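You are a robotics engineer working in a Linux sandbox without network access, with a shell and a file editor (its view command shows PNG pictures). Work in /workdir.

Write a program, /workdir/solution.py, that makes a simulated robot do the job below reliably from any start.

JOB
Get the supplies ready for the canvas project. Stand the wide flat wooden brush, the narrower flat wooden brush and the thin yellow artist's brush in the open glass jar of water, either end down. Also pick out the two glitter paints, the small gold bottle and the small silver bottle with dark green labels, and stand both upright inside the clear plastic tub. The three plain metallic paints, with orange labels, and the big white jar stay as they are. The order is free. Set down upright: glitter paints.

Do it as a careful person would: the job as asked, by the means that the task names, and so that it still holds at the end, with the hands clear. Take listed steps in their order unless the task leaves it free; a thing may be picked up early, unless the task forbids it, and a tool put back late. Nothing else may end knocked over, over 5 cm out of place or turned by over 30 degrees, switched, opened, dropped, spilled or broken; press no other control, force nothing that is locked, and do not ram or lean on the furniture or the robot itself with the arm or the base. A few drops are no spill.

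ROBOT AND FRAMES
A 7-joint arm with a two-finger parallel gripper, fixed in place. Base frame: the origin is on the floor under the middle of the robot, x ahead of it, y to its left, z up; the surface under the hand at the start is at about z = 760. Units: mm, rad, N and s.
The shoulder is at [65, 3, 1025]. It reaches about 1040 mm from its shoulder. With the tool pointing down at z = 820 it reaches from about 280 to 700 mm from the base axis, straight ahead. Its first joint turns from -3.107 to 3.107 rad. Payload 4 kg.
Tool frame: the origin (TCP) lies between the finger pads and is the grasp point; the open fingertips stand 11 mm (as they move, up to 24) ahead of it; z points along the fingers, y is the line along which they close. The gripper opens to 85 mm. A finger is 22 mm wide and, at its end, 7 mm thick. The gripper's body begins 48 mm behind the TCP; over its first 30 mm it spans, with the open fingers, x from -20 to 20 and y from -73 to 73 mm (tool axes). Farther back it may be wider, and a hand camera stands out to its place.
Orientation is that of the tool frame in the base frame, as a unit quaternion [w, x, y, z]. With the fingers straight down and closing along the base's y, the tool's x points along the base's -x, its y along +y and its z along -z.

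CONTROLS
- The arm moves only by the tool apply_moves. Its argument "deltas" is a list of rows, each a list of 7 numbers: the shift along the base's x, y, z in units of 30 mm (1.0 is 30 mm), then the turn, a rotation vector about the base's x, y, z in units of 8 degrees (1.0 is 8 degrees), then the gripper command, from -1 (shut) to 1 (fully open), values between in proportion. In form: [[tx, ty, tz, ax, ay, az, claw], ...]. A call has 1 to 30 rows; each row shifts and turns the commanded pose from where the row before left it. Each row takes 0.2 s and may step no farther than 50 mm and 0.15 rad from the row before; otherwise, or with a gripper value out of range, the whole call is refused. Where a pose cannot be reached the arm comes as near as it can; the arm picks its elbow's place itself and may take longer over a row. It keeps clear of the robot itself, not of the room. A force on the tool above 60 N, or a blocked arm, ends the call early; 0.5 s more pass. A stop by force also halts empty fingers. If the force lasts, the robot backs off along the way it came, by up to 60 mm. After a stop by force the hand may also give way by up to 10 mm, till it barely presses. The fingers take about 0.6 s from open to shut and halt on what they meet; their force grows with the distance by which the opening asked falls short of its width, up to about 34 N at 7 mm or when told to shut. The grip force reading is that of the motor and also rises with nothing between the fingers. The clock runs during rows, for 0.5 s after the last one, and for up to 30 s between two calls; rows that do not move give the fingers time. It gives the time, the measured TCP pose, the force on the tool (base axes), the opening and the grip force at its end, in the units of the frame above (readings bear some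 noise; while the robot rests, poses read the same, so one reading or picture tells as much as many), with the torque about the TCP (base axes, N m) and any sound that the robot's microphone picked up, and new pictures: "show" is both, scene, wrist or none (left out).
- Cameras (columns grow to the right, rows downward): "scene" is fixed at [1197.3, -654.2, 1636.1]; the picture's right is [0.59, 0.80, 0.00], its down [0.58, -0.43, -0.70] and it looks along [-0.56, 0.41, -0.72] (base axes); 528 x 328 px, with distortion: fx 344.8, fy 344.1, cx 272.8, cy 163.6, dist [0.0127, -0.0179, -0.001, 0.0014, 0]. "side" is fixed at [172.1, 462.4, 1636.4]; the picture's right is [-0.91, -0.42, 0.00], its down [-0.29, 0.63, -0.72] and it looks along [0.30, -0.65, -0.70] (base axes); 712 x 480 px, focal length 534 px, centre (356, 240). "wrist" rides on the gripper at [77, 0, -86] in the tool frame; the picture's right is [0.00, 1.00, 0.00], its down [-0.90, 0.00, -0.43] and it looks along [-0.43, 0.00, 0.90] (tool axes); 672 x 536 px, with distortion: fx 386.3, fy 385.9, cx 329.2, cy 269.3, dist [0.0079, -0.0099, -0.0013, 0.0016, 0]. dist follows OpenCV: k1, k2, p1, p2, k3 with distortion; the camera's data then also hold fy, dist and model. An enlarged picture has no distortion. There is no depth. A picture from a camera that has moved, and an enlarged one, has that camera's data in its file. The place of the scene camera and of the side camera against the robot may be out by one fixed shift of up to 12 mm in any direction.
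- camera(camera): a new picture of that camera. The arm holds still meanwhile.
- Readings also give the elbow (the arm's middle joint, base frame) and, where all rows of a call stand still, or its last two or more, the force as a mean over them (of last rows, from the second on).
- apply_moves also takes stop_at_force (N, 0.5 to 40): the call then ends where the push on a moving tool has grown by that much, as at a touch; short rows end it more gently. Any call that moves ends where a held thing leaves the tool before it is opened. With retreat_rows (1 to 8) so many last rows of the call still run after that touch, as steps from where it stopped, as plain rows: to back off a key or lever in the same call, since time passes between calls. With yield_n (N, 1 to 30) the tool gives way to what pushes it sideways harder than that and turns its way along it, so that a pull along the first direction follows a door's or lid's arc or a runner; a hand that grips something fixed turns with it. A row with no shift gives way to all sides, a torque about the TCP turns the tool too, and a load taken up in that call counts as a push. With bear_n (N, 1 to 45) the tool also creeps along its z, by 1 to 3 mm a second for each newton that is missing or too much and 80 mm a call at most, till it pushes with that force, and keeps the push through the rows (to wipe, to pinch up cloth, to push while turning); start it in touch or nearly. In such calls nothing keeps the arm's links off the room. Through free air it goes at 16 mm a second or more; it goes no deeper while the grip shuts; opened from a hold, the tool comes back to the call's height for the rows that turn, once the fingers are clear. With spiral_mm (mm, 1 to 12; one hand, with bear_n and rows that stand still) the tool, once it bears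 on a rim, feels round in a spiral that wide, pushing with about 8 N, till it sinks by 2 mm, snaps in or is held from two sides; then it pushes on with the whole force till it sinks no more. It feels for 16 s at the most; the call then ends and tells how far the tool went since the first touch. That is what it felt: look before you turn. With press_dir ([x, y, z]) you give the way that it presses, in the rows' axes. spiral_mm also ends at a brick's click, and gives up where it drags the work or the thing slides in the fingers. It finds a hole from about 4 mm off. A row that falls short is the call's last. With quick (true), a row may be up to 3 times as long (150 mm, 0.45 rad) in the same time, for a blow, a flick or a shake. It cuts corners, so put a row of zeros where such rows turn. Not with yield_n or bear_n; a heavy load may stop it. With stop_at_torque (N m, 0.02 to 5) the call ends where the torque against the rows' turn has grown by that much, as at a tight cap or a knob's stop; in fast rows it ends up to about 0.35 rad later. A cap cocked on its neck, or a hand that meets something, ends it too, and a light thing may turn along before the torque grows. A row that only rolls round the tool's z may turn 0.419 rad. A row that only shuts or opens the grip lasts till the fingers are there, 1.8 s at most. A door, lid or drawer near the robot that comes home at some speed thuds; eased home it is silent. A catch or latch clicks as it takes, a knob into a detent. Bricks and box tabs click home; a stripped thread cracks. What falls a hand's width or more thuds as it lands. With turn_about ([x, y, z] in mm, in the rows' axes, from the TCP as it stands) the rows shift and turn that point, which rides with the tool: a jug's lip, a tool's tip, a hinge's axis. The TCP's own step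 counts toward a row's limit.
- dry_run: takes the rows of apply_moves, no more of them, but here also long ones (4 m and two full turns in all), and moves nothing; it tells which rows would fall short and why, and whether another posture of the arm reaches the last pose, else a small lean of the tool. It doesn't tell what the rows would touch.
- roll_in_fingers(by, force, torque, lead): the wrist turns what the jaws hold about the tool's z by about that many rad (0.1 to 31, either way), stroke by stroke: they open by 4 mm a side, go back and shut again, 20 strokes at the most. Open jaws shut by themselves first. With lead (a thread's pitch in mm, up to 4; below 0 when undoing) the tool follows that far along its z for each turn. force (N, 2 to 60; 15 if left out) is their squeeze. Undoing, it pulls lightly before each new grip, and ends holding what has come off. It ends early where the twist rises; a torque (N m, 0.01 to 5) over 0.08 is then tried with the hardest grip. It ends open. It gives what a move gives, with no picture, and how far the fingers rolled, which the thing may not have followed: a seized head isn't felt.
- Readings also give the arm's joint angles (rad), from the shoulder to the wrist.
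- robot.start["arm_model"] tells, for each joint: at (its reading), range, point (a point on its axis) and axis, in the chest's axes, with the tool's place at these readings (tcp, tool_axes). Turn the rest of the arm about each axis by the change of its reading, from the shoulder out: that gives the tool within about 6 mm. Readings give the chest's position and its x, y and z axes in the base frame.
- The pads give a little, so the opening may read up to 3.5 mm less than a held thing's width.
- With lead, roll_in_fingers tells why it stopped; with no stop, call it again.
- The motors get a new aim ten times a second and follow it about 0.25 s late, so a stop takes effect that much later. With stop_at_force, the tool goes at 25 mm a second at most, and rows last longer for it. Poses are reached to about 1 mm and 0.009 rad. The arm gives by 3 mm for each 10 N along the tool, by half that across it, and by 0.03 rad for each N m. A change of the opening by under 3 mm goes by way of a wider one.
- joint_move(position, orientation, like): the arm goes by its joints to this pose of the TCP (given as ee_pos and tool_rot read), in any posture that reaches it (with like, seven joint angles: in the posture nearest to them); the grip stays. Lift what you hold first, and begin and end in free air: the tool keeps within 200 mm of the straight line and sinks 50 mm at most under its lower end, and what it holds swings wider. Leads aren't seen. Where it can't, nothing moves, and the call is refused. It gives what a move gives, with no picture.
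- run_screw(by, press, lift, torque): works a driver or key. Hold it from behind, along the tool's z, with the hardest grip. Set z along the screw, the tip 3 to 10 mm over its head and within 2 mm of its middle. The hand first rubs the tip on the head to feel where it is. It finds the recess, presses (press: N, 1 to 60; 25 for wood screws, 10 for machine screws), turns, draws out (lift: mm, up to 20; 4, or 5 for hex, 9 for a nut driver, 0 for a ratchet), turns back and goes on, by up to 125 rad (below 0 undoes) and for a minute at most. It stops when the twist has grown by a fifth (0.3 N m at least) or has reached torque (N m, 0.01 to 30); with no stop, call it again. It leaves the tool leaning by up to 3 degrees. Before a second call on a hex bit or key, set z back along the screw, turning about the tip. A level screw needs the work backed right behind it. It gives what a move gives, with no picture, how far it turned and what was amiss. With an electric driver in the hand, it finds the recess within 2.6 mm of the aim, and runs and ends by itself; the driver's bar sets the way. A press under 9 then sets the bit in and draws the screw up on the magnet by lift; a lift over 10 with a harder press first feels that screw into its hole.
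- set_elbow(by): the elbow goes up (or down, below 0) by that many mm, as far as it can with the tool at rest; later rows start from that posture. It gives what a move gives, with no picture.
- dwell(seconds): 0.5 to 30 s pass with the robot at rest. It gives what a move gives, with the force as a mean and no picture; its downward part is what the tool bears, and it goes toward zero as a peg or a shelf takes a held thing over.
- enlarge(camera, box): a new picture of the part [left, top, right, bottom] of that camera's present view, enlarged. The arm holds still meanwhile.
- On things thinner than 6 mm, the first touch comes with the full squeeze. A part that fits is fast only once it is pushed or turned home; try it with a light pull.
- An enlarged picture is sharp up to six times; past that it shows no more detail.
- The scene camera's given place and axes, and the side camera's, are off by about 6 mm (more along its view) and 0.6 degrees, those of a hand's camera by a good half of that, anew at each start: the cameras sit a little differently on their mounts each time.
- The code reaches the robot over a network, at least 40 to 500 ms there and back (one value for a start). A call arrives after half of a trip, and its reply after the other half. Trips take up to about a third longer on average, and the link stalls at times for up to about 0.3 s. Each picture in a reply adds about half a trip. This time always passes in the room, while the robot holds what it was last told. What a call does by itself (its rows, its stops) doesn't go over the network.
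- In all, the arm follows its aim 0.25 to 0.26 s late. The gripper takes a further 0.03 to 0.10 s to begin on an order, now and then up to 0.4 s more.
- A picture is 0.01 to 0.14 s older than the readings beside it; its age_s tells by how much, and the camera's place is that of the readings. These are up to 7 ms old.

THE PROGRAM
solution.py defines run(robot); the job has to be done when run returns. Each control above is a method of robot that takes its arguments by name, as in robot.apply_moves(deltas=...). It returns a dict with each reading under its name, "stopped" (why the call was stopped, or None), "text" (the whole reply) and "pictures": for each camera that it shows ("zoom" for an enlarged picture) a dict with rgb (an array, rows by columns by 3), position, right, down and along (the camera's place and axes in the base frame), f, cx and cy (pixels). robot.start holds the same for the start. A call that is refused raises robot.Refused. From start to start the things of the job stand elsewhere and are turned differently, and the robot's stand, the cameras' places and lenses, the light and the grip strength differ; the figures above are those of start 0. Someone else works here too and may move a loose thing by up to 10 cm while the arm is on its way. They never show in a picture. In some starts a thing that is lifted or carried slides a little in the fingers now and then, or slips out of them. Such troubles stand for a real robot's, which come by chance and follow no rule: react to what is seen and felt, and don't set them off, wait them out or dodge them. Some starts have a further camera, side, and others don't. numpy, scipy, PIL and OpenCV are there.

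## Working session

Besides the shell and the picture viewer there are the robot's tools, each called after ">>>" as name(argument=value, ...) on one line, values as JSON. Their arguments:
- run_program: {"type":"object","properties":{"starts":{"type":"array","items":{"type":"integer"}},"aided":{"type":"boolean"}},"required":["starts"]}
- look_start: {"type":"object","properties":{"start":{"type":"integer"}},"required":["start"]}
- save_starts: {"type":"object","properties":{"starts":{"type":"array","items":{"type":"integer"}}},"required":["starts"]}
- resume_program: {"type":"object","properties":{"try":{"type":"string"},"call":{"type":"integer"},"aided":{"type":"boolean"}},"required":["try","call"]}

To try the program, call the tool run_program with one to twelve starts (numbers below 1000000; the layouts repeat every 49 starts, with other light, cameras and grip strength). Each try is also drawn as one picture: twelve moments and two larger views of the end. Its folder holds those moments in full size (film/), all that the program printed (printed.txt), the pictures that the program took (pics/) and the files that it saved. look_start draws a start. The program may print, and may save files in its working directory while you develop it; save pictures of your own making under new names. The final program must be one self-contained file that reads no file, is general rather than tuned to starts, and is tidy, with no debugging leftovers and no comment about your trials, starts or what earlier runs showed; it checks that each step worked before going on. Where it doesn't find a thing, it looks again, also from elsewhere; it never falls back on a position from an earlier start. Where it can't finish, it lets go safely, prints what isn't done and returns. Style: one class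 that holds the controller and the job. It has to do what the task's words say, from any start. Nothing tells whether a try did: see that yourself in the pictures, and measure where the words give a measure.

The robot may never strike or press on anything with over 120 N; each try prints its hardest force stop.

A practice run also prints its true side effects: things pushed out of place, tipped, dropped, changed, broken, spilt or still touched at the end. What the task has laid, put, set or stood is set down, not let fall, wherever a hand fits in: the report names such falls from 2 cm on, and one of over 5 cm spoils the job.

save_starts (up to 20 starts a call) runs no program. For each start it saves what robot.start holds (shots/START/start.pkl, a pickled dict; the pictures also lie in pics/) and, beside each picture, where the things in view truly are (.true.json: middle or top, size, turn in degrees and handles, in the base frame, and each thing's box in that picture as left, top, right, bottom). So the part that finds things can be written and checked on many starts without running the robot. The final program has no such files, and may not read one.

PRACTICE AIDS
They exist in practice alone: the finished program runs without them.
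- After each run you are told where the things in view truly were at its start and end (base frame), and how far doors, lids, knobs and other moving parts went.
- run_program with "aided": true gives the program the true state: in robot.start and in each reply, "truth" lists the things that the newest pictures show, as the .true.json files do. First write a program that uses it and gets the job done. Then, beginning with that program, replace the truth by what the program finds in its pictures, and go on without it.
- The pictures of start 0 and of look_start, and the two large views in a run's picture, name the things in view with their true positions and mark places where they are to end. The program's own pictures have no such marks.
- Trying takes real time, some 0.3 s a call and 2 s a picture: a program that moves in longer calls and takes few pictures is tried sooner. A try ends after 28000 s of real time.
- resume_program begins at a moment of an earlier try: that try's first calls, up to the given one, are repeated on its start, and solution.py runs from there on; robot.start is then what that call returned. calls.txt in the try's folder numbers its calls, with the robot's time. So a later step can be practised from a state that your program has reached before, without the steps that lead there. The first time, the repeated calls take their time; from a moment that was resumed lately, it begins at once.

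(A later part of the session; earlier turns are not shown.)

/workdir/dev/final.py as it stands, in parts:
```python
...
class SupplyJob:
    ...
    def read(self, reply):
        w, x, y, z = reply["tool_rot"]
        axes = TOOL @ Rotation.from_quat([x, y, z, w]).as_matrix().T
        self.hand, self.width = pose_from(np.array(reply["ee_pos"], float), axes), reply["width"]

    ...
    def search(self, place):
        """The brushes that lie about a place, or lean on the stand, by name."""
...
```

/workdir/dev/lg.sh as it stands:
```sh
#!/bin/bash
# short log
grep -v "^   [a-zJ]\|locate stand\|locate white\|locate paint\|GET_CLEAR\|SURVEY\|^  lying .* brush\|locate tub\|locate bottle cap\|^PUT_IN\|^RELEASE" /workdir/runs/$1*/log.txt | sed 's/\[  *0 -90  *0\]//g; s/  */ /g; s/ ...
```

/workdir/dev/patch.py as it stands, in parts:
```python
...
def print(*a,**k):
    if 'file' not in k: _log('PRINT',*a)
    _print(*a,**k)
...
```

>>> run_program(starts=[1046,1047,1048,1049,1050,1052,1053,1055], aided=true)

```text
start 1046: the program ran to its end; ended at 543 s after 383 calls; force stops 0; side effects: gold glitter tipped; gold glitter/cap is still touched; gold glitter/flip is still touched; silver glitter was dropped, not set down; silver glitter paint bottle was let fall 11 cm into its place; picture: runs/021_start1046/film.png
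truly, at the start (base frame, mm): wide chip brush middle [686.0, -132.0, 803.0], turned -10.0 degrees; rinsing jar middle [378.0, -50.0, 817.0], turned 42.0 degrees; round display stand middle [904.0, -66.0, 794.0], turned -90.0 degrees; narrow chip brush middle [682.0, -88.0, 806.0], turned -6.0 degrees; yellow artist brush middle [675.0, -64.0, 802.0], turned 0.0 degrees; gold glitter paint bottle middle [865.0, 43.0, 867.0], turned -93.0 degrees; clear mixing tub middle [843.0, -67.0, 854.0], turned -90.0 degrees; silver glitter paint bottle middle [889.0, 12.0, 867.0], turned -76.0 degrees; small white canvas middle [600.0, -575.0, 768.0], turned -90.0 degrees; white rag middle [718.0, -251.0, 770.0]
truly, at the end (base frame, mm): wide chip brush middle [685.0, -133.0, 803.0], turned -10.0 degrees; rinsing jar middle [378.0, -50.0, 817.0], turned 42.0 degrees; round display stand middle [904.0, -66.0, 794.0], turned -90.0 degrees; narrow chip brush middle [682.0, -88.0, 806.0], turned -6.0 degrees; yellow artist brush middle [675.0, -64.0, 802.0], turned 0.0 degrees; gold glitter paint bottle middle [817.0, 50.0, 1060.0], turned -102.0 degrees; clear mixing tub middle [840.0, -71.0, 854.0], turned -89.0 degrees; silver glitter paint bottle middle [861.0, -73.0, 871.0], turned -74.0 degrees; gold glitter paint flip lid middle [772.0, 76.0, 1067.0], turned to -0.0 degrees (shut 0.0, open 150.0); black bottle cap middle [782.0, 70.0, 1066.0], turned -102.0 degrees; silver glitter paint flip lid middle [861.0, -73.0, 923.0], turned to -0.0 degrees (shut 0.0, open 150.0); black bottle cap middle [861.0, -73.0, 912.0], turned -74.0 degrees; brown jar lid middle [961.0, -40.0, 945.0], turned -89.0 degrees; gold paint flip lid middle [911.0, -122.0, 919.0], turned to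 -0.0 degrees (shut 0.0, open 150.0); black bottle cap middle [911.0, -122.0, 908.0], turned -98.0 degrees; zip bag middle [723.0, 32.0, 789.0]
truly, parts that move: pearl paint flip lid turns from 0 (shut) to 150 (open) degrees: -0 at the start, -0 to -0 on the way, -0 at the end; gold paint flip lid turns from 0 (shut) to 150 (open) degrees: -0 at the start, -0 to -0 on the way, -0 at the end; silver paint flip lid turns from 0 (shut) to 150 (open) degrees: -0 at the start, -0 to -0 on the way, -0 at the end; silver glitter paint flip lid turns from 0 (shut) to 150 (open) degrees: -0 at the start, -0 to -0 on the way, -0 at the end; gold glitter paint flip lid turns from 0 (shut) to 150 (open) degrees: -0 at the start, -0 to -0 on the way, -0 at the end
Setback: the paint bottle slipped out of the fingers
Setback: the paint bottle slipped out of the fingers
Setback: a place is out of reach
While getting clear: a place is out of reach
While getting clear: a place is out of reach
While getting clear: a place is out of reach
Setback: a place is out of reach
While getting clear: a place is out of reach
While getting clear: a place is out of reach
While getting clear: a place is out of reach
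Setback: a place is out of reach
While getting clear: a place is out of reach
While getting clear: a place is out of reach
While getting clear: a place is out of reach
Setback: a place is out of reach
While getting clear: a place is out of reach
While getting clear: a place is out of reach
While getting clear: a place is out of reach
While getting clear: a place is out of reach
While getting clear: a place is out of reach
While getting clear: a place is out of reach
Not done: the glitter paints are not both upright in the tub.

start 1047: the program ran to its end; ended at 888 s after 377 calls; force stops 0; side effects: none; picture: runs/021_start1047/film.png
truly, at the start (base frame, mm): wide chip brush middle [686.0, -132.0, 803.0], turned -10.0 degrees; rinsing jar middle [316.0, -473.0, 817.0], turned -21.0 degrees; round display stand middle [904.0, -66.0, 794.0], turned -90.0 degrees; narrow chip brush middle [682.0, -88.0, 806.0], turned -6.0 degrees; yellow artist brush middle [675.0, -64.0, 802.0], turned 0.0 degrees; gold glitter paint bottle middle [865.0, 43.0, 867.0], turned -93.0 degrees; clear mixing tub middle [843.0, -67.0, 854.0], turned -90.0 degrees; silver glitter paint bottle middle [889.0, 12.0, 867.0], turned -76.0 degrees
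truly, at the end (base frame, mm): wide chip brush middle [683.0, -134.0, 802.0], turned -9.0 degrees; rinsing jar middle [316.0, -473.0, 817.0], turned -21.0 degrees; round display stand middle [904.0, -66.0, 794.0], turned -90.0 degrees; narrow chip brush middle [681.0, -88.0, 806.0], turned -5.0 degrees; yellow artist brush middle [674.0, -64.0, 802.0], turned 0.0 degrees; gold glitter paint bottle middle [866.0, -67.0, 871.0], turned -23.0 degrees; clear mixing tub middle [843.0, -67.0, 854.0], turned -90.0 degrees; silver glitter paint bottle middle [822.0, -64.0, 871.0], turned -56.0 degrees; silver glitter paint flip lid middle [822.0, -64.0, 923.0], turned to -0.0 degrees (shut 0.0, open 150.0); black bottle cap middle [822.0, -64.0, 912.0], turned -56.0 degrees; gold glitter paint flip lid middle [866.0, -67.0, 923.0], turned to -0.0 degrees (shut 0.0, open 150.0); black bottle cap middle [866.0, -67.0, 912.0], turned -23.0 degrees; brown jar lid middle [961.0, -40.0, 945.0], turned -89.0 degrees; gold paint flip lid middle [911.0, -122.0, 919.0], turned to -0.0 degrees (shut 0.0, open 150.0); black bottle cap middle [911.0, -122.0, 908.0], turned -98.0 degrees; base paint jar middle [961.0, -40.0, 885.0], turned -89.0 degrees
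truly, parts that move: pearl paint flip lid turns from 0 (shut) to 150 (open) degrees: -0 at the start, -0 to -0 on the way, -0 at the end; gold paint flip lid turns from 0 (shut) to 150 (open) degrees: -0 at the start, -0 to -0 on the way, -0 at the end; silver paint flip lid turns from 0 (shut) to 150 (open) degrees: -0 at the start, -0 to -0 on the way, -0 at the end; silver glitter paint flip lid turns from 0 (shut) to 150 (open) degrees: -0 at the start, -0 to -0 on the way, -0 at the end; gold glitter paint flip lid turns from 0 (shut) to 150 (open) degrees: -0 at the start, -0 to -0 on the way, -0 at the end
Setback: the paint bottle slipped out of the fingers
Setback: the fingers missed the paint bottle
Setback: a place is out of reach
Setback: the paint bottle slipped out of the fingers
Done.

start 1048: the program ran to its end; ended at 492 s after 363 calls; force stops 0; side effects: gold glitter tipped; gold glitter is still touched; gold glitter was dropped, not set down; gold glitter paint bottle was let fall 14 cm into its place; picture: runs/021_start1048/film.png
truly, at the start (base frame, mm): wide chip brush middle [686.0, -132.0, 803.0], turned -10.0 degrees; rinsing jar middle [353.0, -309.0, 817.0], turned -18.0 degrees; round display stand middle [904.0, -66.0, 794.0], turned -90.0 degrees; narrow chip brush middle [682.0, -88.0, 806.0], turned -6.0 degrees; yellow artist brush middle [675.0, -64.0, 802.0], turned 0.0 degrees; gold glitter paint bottle middle [865.0, 43.0, 867.0], turned -93.0 degrees; clear mixing tub middle [843.0, -67.0, 854.0], turned -90.0 degrees; silver glitter paint bottle middle [889.0, 12.0, 867.0], turned -76.0 degrees; drop cloth middle [643.0, -91.0, 763.0]
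truly, at the end (base frame, mm): wide chip brush middle [684.0, -133.0, 802.0], turned -10.0 degrees; rinsing jar middle [353.0, -309.0, 817.0], turned -18.0 degrees; round display stand middle [904.0, -66.0, 794.0], turned -90.0 degrees; narrow chip brush middle [682.0, -88.0, 806.0], turned -6.0 degrees; yellow artist brush middle [674.0, -64.0, 802.0], turned 0.0 degrees; gold glitter paint bottle middle [691.0, 192.0, 1068.0], turned -145.0 degrees; clear mixing tub middle [842.0, -68.0, 854.0], turned -90.0 degrees; silver glitter paint bottle middle [889.0, 12.0, 867.0], turned -76.0 degrees; black bottle cap middle [668.0, 225.0, 1067.0], turned -145.0 degrees; gold glitter paint flip lid middle [661.0, 235.0, 1066.0], turned to -0.0 degrees (shut 0.0, open 150.0); silver glitter paint flip lid middle [889.0, 12.0, 919.0], turned to -0.0 degrees (shut 0.0, open 150.0); black bottle cap middle [889.0, 12.0, 908.0], turned -76.0 degrees; zip bag middle [722.0, 31.0, 784.0]; brown jar lid middle [961.0, -40.0, 945.0], turned -89.0 degrees; base paint jar middle [961.0, -40.0, 885.0], turned -89.0 degrees; drop cloth middle [643.0, -90.0, 763.0]
truly, parts that move: pearl paint flip lid turns from 0 (shut) to 150 (open) degrees: -0 at the start, -0 to -0 on the way, -0 at the end; gold paint flip lid turns from 0 (shut) to 150 (open) degrees: -0 at the start, -0 to -0 on the way, -0 at the end; silver paint flip lid turns from 0 (shut) to 150 (open) degrees: -0 at the start, -0 to -0 on the way, -0 at the end; silver glitter paint flip lid turns from 0 (shut) to 150 (open) degrees: -0 at the start, -0 to -0 on the way, -0 at the end; gold glitter paint flip lid turns from 0 (shut) to 150 (open) degrees: -0 at the start, -0 to -0 on the way, -0 at the end
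Setback: the paint bottle slipped out of the fingers
Setback: the paint bottle slipped out of the fingers
Setback: a place is out of reach
While getting clear: a place is out of reach
While getting clear: a place is out of reach
While getting clear: a place is out of reach
Setback: a place is out of reach
While getting clear: a place is out of reach
While getting clear: a place is out of reach
While getting clear: a place is out of reach
Setback: a place is out of reach
While getting clear: a place is out of reach
While getting clear: a place is out of reach
While getting clear: a place is out of reach
Setback: a place is out of reach
While getting clear: a place is out of reach
While getting clear: a place is out of reach
While getting clear: a place is out of reach
While getting clear: a place is out of reach
While getting clear: a place is out of reach
While getting clear: a place is out of reach
Not done: the glitter paints are not both upright in the tub.

start 1049: the program ran to its end; ended at 607 s after 301 calls; force stops 0; side effects: none; picture: runs/021_start1049/film.png
truly, at the start (base frame, mm): wide chip brush middle [686.0, -182.0, 803.0], turned -10.0 degrees; rinsing jar middle [280.0, -439.0, 817.0], turned -123.0 degrees; round display stand middle [904.0, -116.0, 794.0], turned -90.0 degrees; narrow chip brush middle [682.0, -138.0, 806.0], turned -6.0 degrees; yellow artist brush middle [675.0, -114.0, 802.0], turned 0.0 degrees; gold glitter paint bottle middle [865.0, -7.0, 867.0], turned -93.0 degrees; clear mixing tub middle [843.0, -117.0, 854.0], turned -90.0 degrees; silver glitter paint bottle middle [889.0, -38.0, 867.0], turned -76.0 degrees; zip bag middle [723.0, -18.0, 789.0]; drop cloth middle [643.0, -141.0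, 763.0]
truly, at the end (base frame, mm): wide chip brush middle [684.0, -183.0, 802.0], turned -11.0 degrees; rinsing jar middle [280.0, -439.0, 817.0], turned -123.0 degrees; round display stand middle [904.0, -116.0, 794.0], turned -90.0 degrees; narrow chip brush middle [681.0, -138.0, 806.0], turned -6.0 degrees; yellow artist brush middle [674.0, -114.0, 802.0], turned 0.0 degrees; gold glitter paint bottle middle [866.0, -121.0, 871.0], turned -64.0 degrees; clear mixing tub middle [840.0, -121.0, 854.0], turned -87.0 degrees; silver glitter paint bottle middle [834.0, -107.0, 871.0], turned -171.0 degrees; silver glitter paint flip lid middle [834.0, -107.0, 923.0], turned to -0.0 degrees (shut 0.0, open 150.0); black bottle cap middle [834.0, -107.0, 912.0], turned -171.0 degrees; gold glitter paint flip lid middle [866.0, -121.0, 923.0], turned to -0.0 degrees (shut 0.0, open 150.0); black bottle cap middle [866.0, -121.0, 912.0], turned -64.0 degrees; brown jar lid middle [961.0, -90.0, 945.0], turned -89.0 degrees; gold paint flip lid middle [911.0, -173.0, 919.0], turned to -0.0 degrees (shut 0.0, open 150.0); black bottle cap middle [911.0, -172.0, 908.0], turned -98.0 degrees; base paint jar middle [961.0, -90.0, 885.0], turned -89.0 degrees
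truly, parts that move: pearl paint flip lid turns from 0 (shut) to 150 (open) degrees: -0 at the start, -0 to -0 on the way, -0 at the end; gold paint flip lid turns from 0 (shut) to 150 (open) degrees: -0 at the start, -0 to -0 on the way, -0 at the end; silver paint flip lid turns from 0 (shut) to 150 (open) degrees: -0 at the start, -0 to -0 on the way, -0 at the end; silver glitter paint flip lid turns from 0 (shut) to 150 (open) degrees: -0 at the start, -0 to -0 on the way, -0 at the end; gold glitter paint flip lid turns from 0 (shut) to 150 (open) degrees: -0 at the start, -0 to -0 on the way, -0 at the end
Setback: the paint bottle slipped out of the fingers
Setback: the paint bottle slipped out of the fingers
Done.

start 1050: the program ran to its end; ended at 453 s after 219 calls; force stops 0; side effects: gold glitter tipped; gold glitter was dropped, not set down; picture: runs/021_start1050/film.png
truly, at the start (base frame, mm): wide chip brush middle [686.0, -132.0, 803.0], turned -10.0 degrees; rinsing jar middle [293.0, -372.0, 817.0], turned 74.0 degrees; round display stand middle [904.0, -66.0, 794.0], turned -90.0 degrees; narrow chip brush middle [682.0, -88.0, 806.0], turned -6.0 degrees; yellow artist brush middle [675.0, -64.0, 802.0], turned 0.0 degrees; gold glitter paint bottle middle [865.0, 43.0, 867.0], turned -93.0 degrees; clear mixing tub middle [843.0, -67.0, 854.0], turned -90.0 degrees; silver glitter paint bottle middle [889.0, 12.0, 867.0], turned -76.0 degrees; drop cloth middle [643.0, -90.0, 763.0]
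truly, at the end (base frame, mm): wide chip brush middle [686.0, -132.0, 803.0], turned -10.0 degrees; rinsing jar middle [293.0, -372.0, 817.0], turned 74.0 degrees; round display stand middle [904.0, -66.0, 794.0], turned -90.0 degrees; narrow chip brush middle [682.0, -88.0, 806.0], turned -6.0 degrees; yellow artist brush middle [675.0, -64.0, 802.0], turned 0.0 degrees; gold glitter paint bottle middle [837.0, -50.0, 842.0], turned -40.0 degrees; clear mixing tub middle [835.0, -55.0, 854.0], turned -111.0 degrees; silver glitter paint bottle middle [890.0, 12.0, 867.0], turned -76.0 degrees; pearl paint flip lid middle [885.0, -168.0, 919.0], turned to -0.0 degrees (shut 0.0, open 150.0); black bottle cap middle [886.0, -168.0, 908.0], turned -86.0 degrees; gold paint flip lid middle [911.0, -122.0, 919.0], turned to -0.0 degrees (shut 0.0, open 150.0); black bottle cap middle [911.0, -122.0, 908.0], turned -98.0 degrees; silver paint flip lid middle [930.0, -185.0, 919.0], turned to -0.0 degrees (shut 0.0, open 150.0); black bottle cap middle [930.0, -185.0, 908.0], turned -70.0 degrees; brown jar lid middle [961.0, -40.0, 945.0], turned -89.0 degrees; pearl paint bottle middle [886.0, -168.0, 867.0], turned -86.0 degrees
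truly, parts that move: pearl paint flip lid turns from 0 (shut) to 150 (open) degrees: -0 at the start, -0 to -0 on the way, -0 at the end; gold paint flip lid turns from 0 (shut) to 150 (open) degrees: -0 at the start, -0 to -0 on the way, -0 at the end; silver paint flip lid turns from 0 (shut) to 150 (open) degrees: -0 at the start, -0 to -0 on the way, -0 at the end; silver glitter paint flip lid turns from 0 (shut) to 150 (open) degrees: -0 at the start, -0 to -0 on the way, -0 at the end; gold glitter paint flip lid turns from 0 (shut) to 150 (open) degrees: -0 at the start, -0 to -0 on the way, -0 at the end
Setback: the paint bottle slipped out of the fingers
Setback: the fingers have no room at the fallen glitter paint
Setback: the fingers have no room at the fallen glitter paint
Setback: the fingers have no room at the fallen glitter paint
Setback: the fingers have no room at the fallen glitter paint
Not done: the glitter paints are not both upright in the tub.

start 1052: the program ran to its end; ended at 2040 s after 810 calls; force stops 0; side effects: gold glitter tipped; gold glitter was dropped, not set down; picture: runs/021_start1052/film.png
truly, at the start (base frame, mm): wide chip brush middle [686.0, -132.0, 803.0], turned -10.0 degrees; rinsing jar middle [385.0, -392.0, 817.0], turned 45.0 degrees; round display stand middle [904.0, -66.0, 794.0], turned -90.0 degrees; narrow chip brush middle [682.0, -88.0, 806.0], turned -6.0 degrees; yellow artist brush middle [675.0, -64.0, 802.0], turned 0.0 degrees; gold glitter paint bottle middle [865.0, 43.0, 867.0], turned -93.0 degrees; clear mixing tub middle [843.0, -67.0, 854.0], turned -90.0 degrees; silver glitter paint bottle middle [889.0, 12.0, 867.0], turned -76.0 degrees
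truly, at the end (base frame, mm): wide chip brush middle [669.0, -148.0, 779.0], turned -21.0 degrees; rinsing jar middle [385.0, -392.0, 817.0], turned 45.0 degrees; round display stand middle [904.0, -66.0, 794.0], turned -90.0 degrees; narrow chip brush middle [652.0, -117.0, 775.0], turned -24.0 degrees; yellow artist brush middle [654.0, -65.0, 796.0], turned -15.0 degrees; gold glitter paint bottle middle [770.0, -69.0, 840.0], turned -11.0 degrees; clear mixing tub middle [844.0, -76.0, 854.0], turned -83.0 degrees; silver glitter paint bottle middle [867.0, -75.0, 871.0], turned -48.0 degrees; silver glitter paint flip lid middle [867.0, -75.0, 923.0], turned to -0.0 degrees (shut 0.0, open 150.0); black bottle cap middle [867.0, -75.0, 912.0], turned -48.0 degrees; brown jar lid middle [961.0, -40.0, 945.0], turned -89.0 degrees; black bottle cap middle [764.0, -109.0, 842.0], turned -11.0 degrees; gold paint flip lid middle [917.0, -128.0, 920.0], turned to -0.0 degrees (shut 0.0, open 150.0); gold glitter paint flip lid middle [762.0, -121.0, 842.0], turned to 0.0 degrees (shut 0.0, open 150.0); pearl paint flip lid middle [885.0, -168.0, 919.0], turned to -0.0 degrees (shut 0.0, open 150.0); black bottle cap middle [917.0, -127.0, 909.0], turned -97.0 degrees
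truly, parts that move: pearl paint flip lid turns from 0 (shut) to 150 (open) degrees: -0 at the start, -0 to -0 on the way, -0 at the end; gold paint flip lid turns from 0 (shut) to 150 (open) degrees: -0 at the start, -0 to -0 on the way, -0 at the end; silver paint flip lid turns from 0 (shut) to 150 (open) degrees: -0 at the start, -0 to -0 on the way, -0 at the end; silver glitter paint flip lid turns from 0 (shut) to 150 (open) degrees: -0 at the start, -0 to -0 on the way, -0 at the end; gold glitter paint flip lid turns from 0 (shut) to 150 (open) degrees: -0 at the start, -0 to -0 on the way, 0 at the end
Setback: the paint bottle slipped out of the fingers
Setback: the paint bottle slipped out of the fingers
Setback: the fingers missed the paint bottle
Setback: something is in the hand's way
Setback: something is in the hand's way
Setback: something is in the hand's way
Not done: the glitter paints are not both upright in the tub.

start 1053: the program ran to its end; ended at 2022 s after 934 calls; force stops 0; side effects: none; picture: runs/021_start1053/film.png
truly, at the start (base frame, mm): wide chip brush middle [686.0, -132.0, 803.0], turned -10.0 degrees; rinsing jar middle [337.0, -383.0, 817.0], turned -15.0 degrees; round display stand middle [904.0, -66.0, 794.0], turned -90.0 degrees; narrow chip brush middle [682.0, -88.0, 806.0], turned -6.0 degrees; yellow artist brush middle [675.0, -64.0, 802.0], turned 0.0 degrees; gold glitter paint bottle middle [865.0, 43.0, 867.0], turned -93.0 degrees; clear mixing tub middle [843.0, -67.0, 854.0], turned -90.0 degrees; silver glitter paint bottle middle [889.0, 12.0, 867.0], turned -76.0 degrees
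truly, at the end (base frame, mm): wide chip brush middle [680.0, -135.0, 801.0], turned -12.0 degrees; rinsing jar middle [337.0, -383.0, 817.0], turned -15.0 degrees; round display stand middle [904.0, -66.0, 794.0], turned -90.0 degrees; narrow chip brush middle [678.0, -88.0, 805.0], turned -6.0 degrees; yellow artist brush middle [672.0, -65.0, 802.0], turned 1.0 degrees; gold glitter paint bottle middle [810.0, -79.0, 871.0], turned 12.0 degrees; clear mixing tub middle [836.0, -75.0, 854.0], turned -86.0 degrees; silver glitter paint bottle middle [857.0, -84.0, 871.0], turned 84.0 degrees; gold glitter paint flip lid middle [811.0, -79.0, 923.0], turned to -0.0 degrees (shut 0.0, open 150.0); black bottle cap middle [810.0, -79.0, 912.0], turned 12.0 degrees; silver glitter paint flip lid middle [857.0, -84.0, 923.0], turned to -0.0 degrees (shut 0.0, open 150.0); black bottle cap middle [857.0, -84.0, 912.0], turned 84.0 degrees; brown jar lid middle [961.0, -40.0, 945.0], turned -89.0 degrees; gold paint flip lid middle [911.0, -123.0, 919.0], turned to -0.0 degrees (shut 0.0, open 150.0); black bottle cap middle [911.0, -123.0, 908.0], turned -97.0 degrees; base paint jar middle [961.0, -40.0, 885.0], turned -89.0 degrees
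truly, parts that move: pearl paint flip lid turns from 0 (shut) to 150 (open) degrees: -0 at the start, -0 to -0 on the way, -0 at the end; gold paint flip lid turns from 0 (shut) to 150 (open) degrees: -0 at the start, -0 to -0 on the way, -0 at the end; silver paint flip lid turns from 0 (shut) to 150 (open) degrees: -0 at the start, -0 to -0 on the way, -0 at the end; silver glitter paint flip lid turns from 0 (shut) to 150 (open) degrees: -0 at the start, -0 to 0.1 on the way, -0 at the end; gold glitter paint flip lid turns from 0 (shut) to 150 (open) degrees: -0 at the start, -0 to -0 on the way, -0 at the end
Setback: the paint bottle slipped out of the fingers
Setback: the paint bottle slipped out of the fingers
Done.

start 1055: the program ran to its end; ended at 448 s after 224 calls; force stops 0; side effects: none; picture: runs/021_start1055/film.png
truly, at the start (base frame, mm): wide chip brush middle [427.0, -543.0, 803.0], turned -55.0 degrees; rinsing jar middle [11.0, -493.0, 817.0], turned 178.0 degrees; round display stand middle [628.0, -650.0, 794.0], turned -135.0 degrees; narrow chip brush middle [455.0, -509.0, 806.0], turned -51.0 degrees; yellow artist brush middle [467.0, -487.0, 802.0], turned -45.0 degrees; gold glitter paint bottle middle [678.0, -546.0, 867.0], turned -138.0 degrees; clear mixing tub middle [585.0, -608.0, 854.0], turned -135.0 degrees; silver glitter paint bottle middle [673.0, -585.0, 867.0], turned -121.0 degrees
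truly, at the end (base frame, mm): wide chip brush middle [427.0, -543.0, 803.0], turned -55.0 degrees; rinsing jar middle [11.0, -493.0, 817.0], turned 178.0 degrees; round display stand middle [628.0, -650.0, 794.0], turned -135.0 degrees; narrow chip brush middle [455.0, -509.0, 806.0], turned -51.0 degrees; yellow artist brush middle [467.0, -487.0, 802.0], turned -45.0 degrees; gold glitter paint bottle middle [599.0, -623.0, 871.0], turned -106.0 degrees; clear mixing tub middle [585.0, -608.0, 854.0], turned -135.0 degrees; silver glitter paint bottle middle [570.0, -593.0, 871.0], turned -96.0 degrees; silver glitter paint flip lid middle [570.0, -593.0, 923.0], turned to -0.0 degrees (shut 0.0, open 150.0); black bottle cap middle [570.0, -593.0, 912.0], turned -96.0 degrees; gold glitter paint flip lid middle [599.0, -623.0, 923.0], turned to -0.0 degrees (shut 0.0, open 150.0); black bottle cap middle [599.0, -623.0, 912.0], turned -106.0 degrees; brown jar lid middle [687.0, -672.0, 945.0], turned -134.0 degrees; gold paint flip lid middle [593.0, -695.0, 919.0], turned to -0.0 degrees (shut 0.0, open 150.0); black bottle cap middle [593.0, -695.0, 908.0], turned -143.0 degrees; base paint jar middle [687.0, -672.0, 885.0], turned -134.0 degrees
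truly, parts that move: pearl paint flip lid turns from 0 (shut) to 150 (open) degrees: -0 at the start, -0 to -0 on the way, -0 at the end; gold paint flip lid turns from 0 (shut) to 150 (open) degrees: -0 at the start, -0 to -0 on the way, -0 at the end; silver paint flip lid turns from 0 (shut) to 150 (open) degrees: -0 at the start, -0 to -0 on the way, -0 at the end; silver glitter paint flip lid turns from 0 (shut) to 150 (open) degrees: -0 at the start, -0 to -0 on the way, -0 at the end; gold glitter paint flip lid turns from 0 (shut) to 150 (open) degrees: -0 at the start, -0 to -0 on the way, -0 at the end
Setback: the paint bottle slipped out of the fingers
While getting clear: the hand can't rise clear
Setback: the paint bottle slipped out of the fingers
Done.
```

```bash
cd /workdir; for s in 1046 1048 1050; do echo == $s; dev/lg.sh 021_start$s 130 | grep -v "lying fallen\|While\|SET_ASIDE" | head -18; done; grep -A14 "PICK" runs/021_start1046/log.txt | tail -15 | sed 's/  */ /g' | cut -c1-150;  grep -A14 "PICK" runs/021_start1048/log.txt | tail -15 | sed 's/  */ /g' | cut -c1-150
```

```text
== 1046
 locate water jar [378.2 -52.9 760,] [0.93, 0.93, 0.93, 0.93, 0.37, 0.36, 0.36]
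STAND tub [843.7 -67.7] wj [962.7 -40.9] bar -4.75 [865,42.] -3.31 [890,11.] -3.75 [911,-123.] -5.76 [930,-186.] -5.79 [886,-169.]
PICK bottle [865.2 42,872,] room 7.9 open 38 hold [39,0.87 13,] hand [858.6 47.1 921,] [-37 -40 0]
DROP INJECTED row 1
PRINT Setback: the bottle slipped out of the fingers
STAND tub [840.6 -71.6] wj [962.7 -41.2] bar -4.75 [890,11.] -3.48 [911,-123.] -5.72 [930,-186.] -6.18 [886,-169.] -6.34
 settle [814,51.5 843.4] [151 -8 0] -> 1.29 0.85 [813.7 51.9 843.7] [151 -9 0]
FALLEN [813.7 51.9 843.7] [151 -9 0]
PICK bottle [889.5 11,872,] room 7.9 open 38 hold [39,0.96 13,] hand [882.2 12.2 921.6] [-9 -35 0]
DROP INJECTED row 3
PRINT Setback: the bottle slipped out of the fingers
STAND tub [840.8 -71.6] wj [962.3 -40.8] bar -4.75 [868,-64.] -3.58 [911,-123.] -5.43 [930,-186.] -6.18 [886,-169.] -6.40
 settle [814.1 51.7 843.3] [151 -8 0] -> 1.33 0.88 [813.9 51.8 843.6] [151 -9 0]
FALLEN [813.9 51.8 843.6] [151 -9 0]
PICK bottle [868.4 -64.3 872,] room 17.9 open 38 hold [39,1.05 13,] hand [861.9 -63.8 922.3] [-4 -30 0]
STAND tub [840.8 -71.6] wj [962.4 -40.7] bar -4.75 [863,-73.] -3.65 [911,-123.] -5.13 [930,-186.] -6.12 [886,-169.] -6.31
 settle [814.3 51.7 843.2] [151 -8 0] -> 1.33 0.88 [814,51.8 843.4] [151 -8 0]
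FALLEN [814,51.8 843.4] [151 -8 0]
== 1048
 locate water jar [347.2 -314.1 760,] [0.91, 0.9, 0.9, 0.35, 0.35, 0.27, 0.27]
STAND tub [842.5 -67.5] wj [960.9 -40.7] bar -4.51 [864,42.] -3.27 [889,11.] -3.83 [910,-123.] -5.18 [929,-186.] -5.95 [885,-169.]
PICK bottle [864.3 42.1 872,] room 7.8 open 38 hold [39,0.87 13,] hand [857.6 47.2 921,] [-37 -40 0]
DROP INJECTED row 2
PRINT Setback: the bottle slipped out of the fingers
STAND tub [841.8 -69.2] wj [961,-40.9] bar -4.51 [889,11.] -3.73 [910,-123.] -5.18 [929,-186.] -5.26 [884,-169.] -6.53
 settle [1057.5 7.1 801.1] [320 21 0] -> 0.58 0.15 [1045.5 0.1 840.3] [310 -12 0]
 settle [729.9 73.4 873.3] [276 -74 0] -> 0.30 0.30 [732.1 81.4 814.7] [270 -69 0]
 settle [725.6 123.3 865.9] [226 -79 0] -> 0.93 0.78 [730.6 128.8 817.3] [221 -90 0]
FALLEN [730.6 128.8 817.3] [221 -90 0]
PICK bottle [730.6 128.8 817.3] [221 -90 0] room 44.1 open 38 hold [39,1.05 13,] hand [724.2 127.6 867.5] [10 -30 0]
DROP INJECTED row 2
PRINT Setback: the bottle slipped out of the fingers
STAND tub [841.9 -69.1] wj [960.7 -40.8] bar -4.51 [889,11.] -3.77 [910,-123.] -5.12 [929,-186.] -5.21 [885,-169.] -6.44
 settle [688.8 194.8 775.9] [125 -2 0] -> 1.22 0.84 [688.4 194.5 778.4] [124 0 0]
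FALLEN [688.4 194.5 778.4] [124 0 0]
 locate fallen bottle [687.5 195.5 778.4] [124 0 0] [1.39, 1.39]
PICK bottle [688.4 194.5 778.4] [124 0 0] room 11.9 open 46 hold [12,0.7 15,] hand [676.3 212.4 789.9] [124 40 0]
== 1050
 locate water jar [294.9 -375.3 760,] [0.72, 0.72, 0.72, 0.36, 0.35, 0.28, 0.27]
STAND tub [844.2 -66.6] wj [962.9 -39.9] bar -5.04 [866,43.] -3.59 [890,12.] -4.11 [911,-122.] -5.97 [930,-186.] -6.36 [886,-168.]
PICK bottle [866,42.9 872,] room 7.6 open 38 hold [39,0.87 13,] hand [859.3 47.9 921,] [-37 -40 0]
DROP INJECTED row 4
PRINT Setback: the bottle slipped out of the fingers
STAND tub [836.2 -54.5] wj [962.7 -39.9] bar -5.04 [890,12.] -4.08 [930,-186.] -5.87 [911,-122.] -6.47 [886,-168.] -6.72
 settle [834.7 -53.2 839.8] [230 -1 0] -> 1.41 1.00 [834.7 -53.2 840.3] [230 -1 0]
FALLEN [834.7 -53.2 840.3] [230 -1 0]
PRINT Setback: the fingers have no room at the fallen glitter paint
STAND tub [836.3 -54.5] wj [962.7 -39.8] bar -5.04 [890,12.] -4.06 [930,-185.] -6.33 [911,-122.] -6.49 [886,-168.] -6.62
 settle [834.8 -53.3 840,] [230 -2 0] -> 1.41 0.99 [834.8 -53.3 840.2] [230 -2 0]
FALLEN [834.8 -53.3 840.2] [230 -2 0]
PRINT Setback: the fingers have no room at the fallen glitter paint
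STAND tub [836.2 -54.5] wj [962.9 -39.7] bar -5.04 [890,12.] -4.09 [930,-186.] -5.80 [912,-122.] -6.47 [886,-168.] -6.67
 settle [834.9 -53,839.8] [230 -1 0] -> 1.38 0.99 [834.8 -53.1 840.4] [230 -1 0]
FALLEN [834.8 -53.1 840.4] [230 -1 0]
PRINT Setback: the fingers have no room at the fallen glitter paint
STAND tub [836.1 -54.5] wj [963,-39.8] bar -5.04 [890,12.] -4.08 [931,-185.] -5.71 [912,-122.] -6.45 [886,-168.] -6.69
PICK paint bottle [814. 51.8 843.4] [151 -8 0] room 13.4 open 40 hold [39. 0.7 15. ] hand [773.3 74.1 861.9] [151 32 0]
 mv [759.6 81.7 887.5] [151 32 0] err [-0.7 0.1 -0.1] q [0.3 0.8 0.1 1.3 0.5 0.7 2. ] w 40.5 g 0.1 t 516.1 {'stop_at_force': 6} 
 mv [773.3 74.1 861.9] [151 32 0] err [ 0.6 -0. 0.6] q [0.3 0.9 0.1 1.2 0.5 0.7 2. ] w 40.5 g 0.0 t 518.9 {'stop_at_force': 3} 
 mv [773.3 74.1 861.9] [151 32 0] err [0.6 0.3 0.5] q [0.3 0.9 0.1 1.2 0.5 0.7 2. ] w 30.2 g 30.3 t 520.2 
 mv [773.3 74.1 911.9] [151 32 0] err [ 0.5 -0.4 0.7] q [0.3 0.8 0.1 1.2 0.5 0.8 2.1] w 30.2 g 30.6 t 521.7 
PUT_IN_TUB real 924
 mv [ 773.3 74.1 1080. ] [151 32 0] err [ 0.2 -0.1 -0.6] q [0.3 0.7 0. 0.8 0.4 1.2 2.3] w 30.2 g 31.0 t 523.5 
 DRY FAIL [807.3 -68.7 923.8] [ -5 -50 0]
 JM REFUSED [ 807. -69. 1080.] [-0.09 0.2 0. 1.3 0. 1.3 0. ] it found no way there; nothing moved
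 jm [ 807.3 -68.7 1080. ] [ -5 -50 0] err [-33.8 142.7 -0.6] q [0.3 0.7 0. 0.8 0.4 1.2 2.3] w 30.2 g 31.0 t 523.5 
 DRY FAIL [807.3 -68.7 923.8] [ -5 -50 0]
 DRY FAIL [ 807.3 -68.7 1080. ] [ -5 -50 0]
 JM REFUSED [ 807. -69. 1080.] [-0.09 0.2 0. 1.3 0. 1.3 0. ] it found no way there; nothing moved
 jm [ 807.3 -68.7 1080. ] [ -5 -50 0] err [-33.8 142.7 -0.6] q [0.3 0.7 0. 0.8 0.4 1.2 2.3] w 30.2 g 31.0 t 523.5 
 DRY FAIL [807.3 -68.7 923.8] [ -5 -50 0]
PICK paint bottle [688.4 194.5 778.4] [124 0 0] room 11.9 open 46 hold [12. 0.7 15. ] hand [676.3 212.4 789.9] [124 40 0]
 mv [665.5 228.4 812.9] [124 40 0] err [ 0.1 -1.5 -0.2] q [0.8 1.1 0.2 1.1 0.6 1.1 1.2] w 46.1 g 0.2 t 473.7 {'stop_at_force': 6} 
 mv [676.3 212.4 789.9] [124 40 0] err [ 0.2 -1.2 0.4] q [0.7 1.1 0.2 1.1 0.6 1. 1.2] w 46.1 g 0.1 t 476.3 {'stop_at_force': 3} 
 mv [676.3 212.4 789.9] [124 40 0] err [ 0. -1. 0.5] q [0.7 1.1 0.2 1.1 0.6 1. 1.2] w 34.6 g 44.3 t 477.4 
 mv [676.3 212.4 839.9] [124 40 0] err [ 0.2 -0.8 0.6] q [0.7 1. 0.2 1.1 0.6 1.1 1.3] w 34.6 g 44.7 t 478.8 
PUT_IN_TUB real 984
 mv [ 676.3 212.4 1080. ] [124 40 0] err [ 0.2 0.5 -0.8] q [0.7 0.9 0.2 0.7 0.6 1.6 1.6] w 34.6 g 44.6 t 481.0 
 DRY FAIL [852.3 -70. 896.6] [ -5 -50 0]
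 JM REFUSED [ 852. -70. 1080.] [-0.09 0.2 0. 1.3 0. 1.3 0. ] it found no way there; nothing moved
 jm [ 852.3 -70. 1080. ] [ -5 -50 0] err [-175.8 282.9 -0.8] q [0.7 0.9 0.2 0.7 0.6 1.6 1.6] w 34.6 g 44.6 t 481.0 
 DRY FAIL [852.3 -70. 896.6] [ -5 -50 0]
 DRY FAIL [ 852.3 -70. 1080. ] [ -5 -50 0]
 JM REFUSED [ 852. -70. 1080.] [-0.09 0.2 0. 1.3 0. 1.3 0. ] it found no way there; nothing moved
 jm [ 852.3 -70. 1080. ] [ -5 -50 0] err [-175.8 282.9 -0.8] q [0.7 0.9 0.2 0.7 0.6 1.6 1.6] w 34.6 g 44.6 t 481.0 
 DRY FAIL [852.3 -70. 896.6] [ -5 -50 0]
```

```bash
cd /workdir; for f in runs/01[2-9]*/log.txt runs/020*/log.txt runs/021*/log.txt; do python3 - $f <<'E'
import sys,re
L=open(sys.argv[1]).read().split('\n')
for i,l in enumerate(L):
    if 'slipped' in l and l.startswith('PRINT'):
        j=max(k for k in range(i) if L[k].startswith('PICK'))
        if any('INJECT' in x for x in L[j:i]): continue
        print(sys.argv[1][5:18],re.sub(' +',' ',L[j])[5:45],'|',[re.sub(' +',' ',x)[:32]+re.search(r' t [\d.]+',x)[0] for x in L[j:i] if x.startswith('   mv')][-2:], re.sub(' +',' ',next(x for x in L[i:] if x.startswith('   mv')))[:30])
E
done; for s in 1049 1053; do echo == $s; dev/lg.sh 021_start$s 120 | grep -v "lying fallen\|While\|locate\|settle" | sed 's/wj .* bar//' | cut -c1-105| head -32; done
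```

```text
016_start1029 glitter paint [865.8 44.5 872. ] [ 0 -90 | [' mv [859.1 49.6 921. ] [-37 -40  t 524.9', ' mv [859.1 49.6 971. ] [-37 -40  t 526.4']  mv [ 859.1 49.6 1080. ] [-37 
018_start1032 paint bottle [849.4 88.5 872. ] [ 0 -90  | [' mv [842.9 87.8 922.3] [ 6 -30 0 t 909.2', ' mv [842.9 87.8 972.3] [ 6 -30 0 t 911.0']  mv [ 842.9 87.8 1080. ] [ 6 -
018_start1032 paint bottle [972.7 96.5 872. ] [ 0 -90  | [' mv [962.6 103.4 915.4] [-34 -70 t 1059.2', ' mv [962.6 103.4 965.4] [-34 -70 t 1061.0']  mv [ 959.6 101.3 1080. ] [-34
019_start1032 paint bottle [973.7 96. 872. ] [ 0 -90 0 | [' mv [963.1 102. 915.4] [-29 -70  t 760.2', ' mv [963.1 102. 965.4] [-29 -70  t 762.0']  mv [ 964.3 101.4 1080. ] [-29
019_start1051 paint bottle [864.7 43. 872. ] [ 0 -90 0 | [' mv [858.2 42.7 922.3] [ 3 -30 0 t 663.3', ' mv [858.2 42.7 972.3] [ 3 -30 0 t 664.7']  mv [ 858.2 42.7 1080. ] [ 3 -
021_start1055 paint bottle [ 678.4 -544.6 872. ] [ 0 - | [' mv [ 677.4 -535.5 920.2] [-84 - t 159.1', ' mv [ 677.4 -535.5 920.2] [-84 - t 160.6']  mv [ 677.4 -535.5 1080. ] [-8
== 1049
STAND tub [843.6 -118.5]  -4.51 [865,-9.] -3.25 [890,-40.] -3.70 [911,-174.] -5.32 [930,-237.] -5.43 [
PICK bottle [865.3 -8.9 872,] room 7.6 open 38 hold [39,0.96 13,] hand [859.2 -4.5 921.6] [-36 -35 0]
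STAND tub [843.6 -118.3]  -4.45 [867,-121.] -3.43 [889,-40.] -3.65 [911,-174.] -5.24 [929,-237.] -5.3
PICK bottle [889.5 -39.7 872,] room 8.5 open 38 hold [39,0.96 13,] hand [882.6 -36.9 921.6] [-23 -35 0]
DROP INJECTED row 2
PRINT Setback: the bottle slipped out of the fingers
STAND tub [841.2 -122.2]  -4.49 [866,-122.] -3.42 [890,-51.] -3.71 [930,-237.] -5.27 [911,-174.] -5.
PICK bottle [890.2 -51.1 872,] room 7.9 open 38 hold [39,0.35 13,] hand [878.1 -49.4 915.4] [-8 -70 0]
DROP INJECTED row 2
PRINT Setback: the bottle slipped out of the fingers
STAND tub [840.4 -123,]  -4.49 [866,-121.] -3.49 [911,-174.] -5.21 [930,-237.] -5.27 [886,-219.] -6.
FALLEN [913.8 -1.6 839.6] [62 -3 0]
PICK bottle [913.8 -1.6 839.6] [62 -3 0] room 1.3 open 46 hold [12,-0.17 15,] hand [912.5 9,853.5] [66 -1
SET_ASIDE real 661
STAND tub [840.7 -123.1]  -4.49 [866,-122.] -3.44 [930,-237.] -5.24 [911,-174.] -5.32 [886,-220.] -6
FALLEN [551.1 -74,780.5] [262 5 0]
PICK bottle [551.1 -74,780.5] [262 5 0] room 17.1 open 46 hold [12,0.7 15,] hand [547.9 -96.3 790.2] [-98
STAND tub [840.8 -122.9]  -4.42 [868,-122.] -3.44 [835,-110.] -3.56 [930,-237.] -5.29 [911,-174.] -5
PRINT Done.
END real 1141
== 1053
STAND tub [842.3 -65.8]  -4.02 [864,44.] -2.68 [889,13.] -3.14 [929,-185.] -4.90 [910,-121.] -5.37 [
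PICK bottle [864.3 43.8 872,] room 7.7 open 38 hold [39,0.87 13,] hand [857.7 48.8 921,] [-37 -40 0]
DROP INJECTED row 2
PRINT Setback: the bottle slipped out of the fingers
STAND tub [840.2 -68.6]  -4.02 [888,13.] -2.98 [929,-184.] -4.57 [910,-122.] -5.18 [884,-167.] -5.61
FALLEN [811.7 213.8 777.5] [80 -1 0]
PICK bottle [888.4 12.7 872,] room 8.2 open 38 hold [39,0.96 13,] hand [881.6 15.7 921.6] [-24 -35 0]
DROP INJECTED row 1
PRINT Setback: the bottle slipped out of the fingers
STAND tub [835.5 -73.7]  -4.02 [929,-184.] -4.97 [910,-121.] -5.18 [885,-167.] -5.72
FALLEN [922.5 34.2 838.6] [44 1 0]
DRAG [881,16.1 874.1] [52 -17 -25] 24 room -0.2 [-35,-0.3 23.2] [-24,14,0.]
STAND tub [835.7 -73.5]  -4.02 [928,-184.] -4.99 [910,-121.] -5.28 [885,-167.] -5.79
FALLEN [916.4 39.8 838.9] [43 0 0]
DRAG [874.3 21.8 873.6] [51 -19 -25] 24 room 5.2 [-35,-0.3 23.2] [-24,14,0.]
STAND tub [835.7 -73.7]  -4.02 [929,-185.] -4.94 [910,-122.] -5.22 [884,-167.] -5.67
FALLEN [915.5 39.7 837.8] [41 0 0]
DRAG [882.7 31.5 871.9] [60 -36 -30] 24 room 5.9 [-15,-0.7 23.2] [-24,14,0.]
STAND tub [835.6 -73.5]  -4.02 [929,-184.] -5.04 [910,-121.] -5.24 [885,-167.] -5.71
FALLEN [913.5 37.4 838.4] [38 0 0]
DRAG [883.1 33.3 873.5] [51 -27 -27] 24 room 6.1 [-15,-0.5 23.2] [-24,14,0.]
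STAND tub [835.6 -73.5]  -4.02 [929,-184.] -4.62 [910,-121.] -5.25 [885,-167.] -5.62
FALLEN [911,35.8 838.1] [38 0 0]
DRAG [880.6 31.7 873.2] [51 -27 -27] 24 room 6.3 [-15,-0.5 23.2] [-24,14,0.]
STAND tub [835.6 -74,]  -4.02 [929,-185.] -5.16 [910,-122.] -5.30 [884,-167.] -5.67
FALLEN [901.9 41.9 838.1] [37 0 0]
DRAG [874.4 40.8 873.2] [45 -18 -25] 24 room 12.8 [-15,-0.3 23.2] [-24,14,0.]
STAND tub [835.6 -73.6]  -4.02 [928,-184.] -4.43 [910,-121.] -5.19 [885,-167.] -5.72
FALLEN [897,46.1 838.6] [35 -1 0]
DRAG [871.8 41.4 875.1] [41 -20 -17] 24 room 7.8 [-15,-0.3 23.2] [-24,14,0.]
STAND tub [835.6 -73.4]  -4.02 [929,-184.] -4.41 [910,-121.] -5.27 [884,-167.] -5.69
FALLEN [891.7 51.5 837.7] [31 -2 0]
```

```bash
cd /workdir; for s in 1052 1047; do echo == $s; dev/lg.sh 021_start$s 120 | grep -v "lying fallen\|While\|locate\|settle\|^STAND" | cut -c1-115| head -36; done; grep -m1 -A9 "^DRAG" runs/021_start1053/log.txt | sed 's/  */ /g; s/q \[[^]]*\]//' | cut -c1-170 | tail -5; grep -B3 -A3 "can't rise" runs/021_start1055/log.txt | sed 's/  */ /g; s/q \[[^]]*\]//' | cut -c1-170
```

```text
== 1052
PICK bottle [865.2 42.6 872,] room 7.8 open 38 hold [39,0.87 13,] hand [858.6 47.7 921,] [-37 -40 0]
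DROP INJECTED row 2
PRINT Setback: the bottle slipped out of the fingers
FALLEN [810.7 0.9 838.3] [207 -1 0]
PICK bottle [889.6 11.7 872,] room 8.7 open 38 hold [39,0.96 13,] hand [882.8 14.7 921.6] [-24 -35 0]
DROP INJECTED row 1
PRINT Setback: the bottle slipped out of the fingers
FALLEN [810.9 1,838.1] [207 -2 0]
PICK bottle [890.2 11.1 872,] room 8.3 open 38 hold [39,0.96 13,] hand [883.4 14.2 921.6] [-24 -35 0]
FALLEN [810.6 0.9 838.2] [207 -2 0]
DRAG [832,29,871.5] [-149 8 24] 24 room 1.8 [-35,0.2 23.2] [-24,-14,0.]
FALLEN [802.2 -7.6 837.7] [217 -2 0]
DRAG [818.3 23.8 871.1] [-139 8 24] 24 room 3.6 [-35,0.2 23.2] [-14,0,0.]
FALLEN [797.2 -11.9 838.3] [223 -2 0]
DRAG [814.1 23.4 869.6] [-137 -2 24] 24 room 3.9 [-35,0,23.2] [-28,0,0.]
FALLEN [789.3 -18.2 839.1] [228 -4 0]
DRAG [803.5 19.1 869.5] [-132 -4 24] 24 room 2.2 [-35,0,23.2] [-28,0,0.]
PICK bottle [757.7 -80,872,] room 18.0 open 38 hold [39,1.05 13,] hand [751.3 -79.3 922.3] [-6 -30 0]
PRINT Setback: the fingers missed the bottle
FALLEN [779.2 -29,839,] [232 -4 0]
DRAG [792.7 12.9 870.4] [-132 -13 25] 24 room 2.5 [-35,-0.2 23.2] [-28,0,0.]
FALLEN [774,-40.2 839.1] [241 -3 0]
DRAG [780.6 2.9 871,] [-123 -12 25] 24 room 1.4 [-35,-0.2 23.2] [-28,0,0.]
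PRINT Setback: something is in the hand's way
FALLEN [774.2 -40.2 839.2] [241 -3 0]
DRAG [780.8 2.9 871.1] [-123 -12 25] 24 room 1.5 [-35,-0.2 23.2] [-28,0,0.]
PRINT Setback: something is in the hand's way
FALLEN [774.5 -40.4 839.4] [241 -3 0]
DRAG [780.9 2.7 871.5] [-123 -12 25] 24 room 1.8 [-35,-0.2 23.2] [-28,0,0.]
PRINT Setback: something is in the hand's way
FALLEN [774.6 -40.3 839,] [241 -3 0]
DRAG [782.8 6.5 871.3] [-128 -22 26] 24 room 3.4 [-35,-0.3 23.2] [-24,-14,0.]
FALLEN [769.8 -58.6 839.1] [252 -4 0]
DRAG [769.8 -7.2 870.6] [-121 -31 28] 24 room 2.1 [-35,-0.5 23.2] [-24,-14,0.]
PRINT Not done: the glitter paints are not both upright in the tub.
END real 3538
== 1047
PICK bottle [865.9 44.1 872,] room 7.7 open 38 hold [39,0.87 13,] hand [859.2 49.1 921,] [-37 -40 0]
DROP INJECTED row 2
PRINT Setback: the bottle slipped out of the fingers
FALLEN [681.6 99.9 777.1] [260 0 0]
PICK bottle [681.6 99.9 777.1] [260 0 0] room 12.2 open 46 hold [12,0.7 15,] hand [678,78.7 788.7] [-100 40 0]
PRINT Setback: the fingers missed the bottle
FALLEN [681.3 99.9 776.6] [260 0 0]
PICK bottle [681.3 99.9 776.6] [260 0 0] room 10.6 open 40 hold [39,0.7 15,] hand [672.6 52.1 788.2] [-100 40 0]
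 DRY FAIL [851.3 -66.2 926.1] [-4 -50 0]
 DRY FAIL [851.3 -66.2 926.1] [-4 -50 0]
 DRY FAIL [851.3 -66.2 1080,] [-4 -50 0]
 DRY FAIL [851.3 -66.2 926.1] [-4 -50 0]
PRINT Setback: a place is out of reach
SET_ASIDE real 1431
FALLEN [546.7 -38.7 777.4] [268 -1 0]
PICK bottle [546.7 -38.7 777.4] [268 -1 0] room 14.0 open 46 hold [12,0.7 15,] hand [545.9 -60.1 789.3] [-92 39 0]
DROP INJECTED row 3
PRINT Setback: the bottle slipped out of the fingers
FALLEN [550.2 -43.4 777.5] [268 0 0]
PICK bottle [550.2 -43.4 777.5] [268 0 0] room 11.9 open 46 hold [12,0.7 15,] hand [549.6 -65.1 788.9] [-92 40 0]
PICK bottle [890.1 13.1 872,] room 8.5 open 38 hold [39,0.96 13,] hand [883.3 16.1 921.6] [-24 -35 0]
PRINT Done.
END real 2128
 mv [881. 16.1 888.1] [ 52 -17 -25] err [-0.2 -0.7 -0.5]  w 23.4 g 0.0 t 558.1 {'stop_at_force': 6} 
 mv [881. 16.1 868.1] [ 52 -17 -25] err [ 0.4 -1. 4.6]  w 23.4 g 0.6 t 561.1 {'stop_at_force': 2} stopped in row 11: the force on the tool changed b
 mv [857.2 29.1 872.7] [ 52 -18 -25] err [-0.6 -0.7 -3.5]  w 23.4 g 0.1 t 564.8 {'bear_n': 3, 'press_dir': [-0.0, -0.0, -1.0]} 
 mv [857.2 29.1 942.7] [ 52 -18 -25] err [ 0.5 -0.4 -4.5]  w 23.4 g 0.1 t 566.1 
 mv [ 857.2 29.1 1080. ] [ 52 -18 -25] err [-0.3 -0.6 -4.5]  w 23.4 g 0.0 t 567.5 
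PRINT Setback: the paint bottle slipped out of the fingers
GET_CLEAR real 226
 mv [ 677.4 -535.5 1080. ] [-84 -45 0] err [ -0.6 -0.3 -110.3]  w 0.0 g 17.5 t 163.2 stopped in row 1: the held thing left the tool; th
PRINT While getting clear: the hand can't rise clear
 mv [ 676.8 -535.8 1080. ] [-84 -45 0] err [ 0.1 -0.1 1.2]  w 0.0 g 17.1 t 165.1 
 mv [ 676.8 -535.8 1080. ] [-84 -45 0] err [0.3 0.3 1.2]  w 85.1 g 0.1 t 166.9 
 jm [ 466. -635.9 1080. ] [ -5 -63 0] err [-0.4 -0.3 -0.1]  w 85.1 g 0.2 t 174.7 
```

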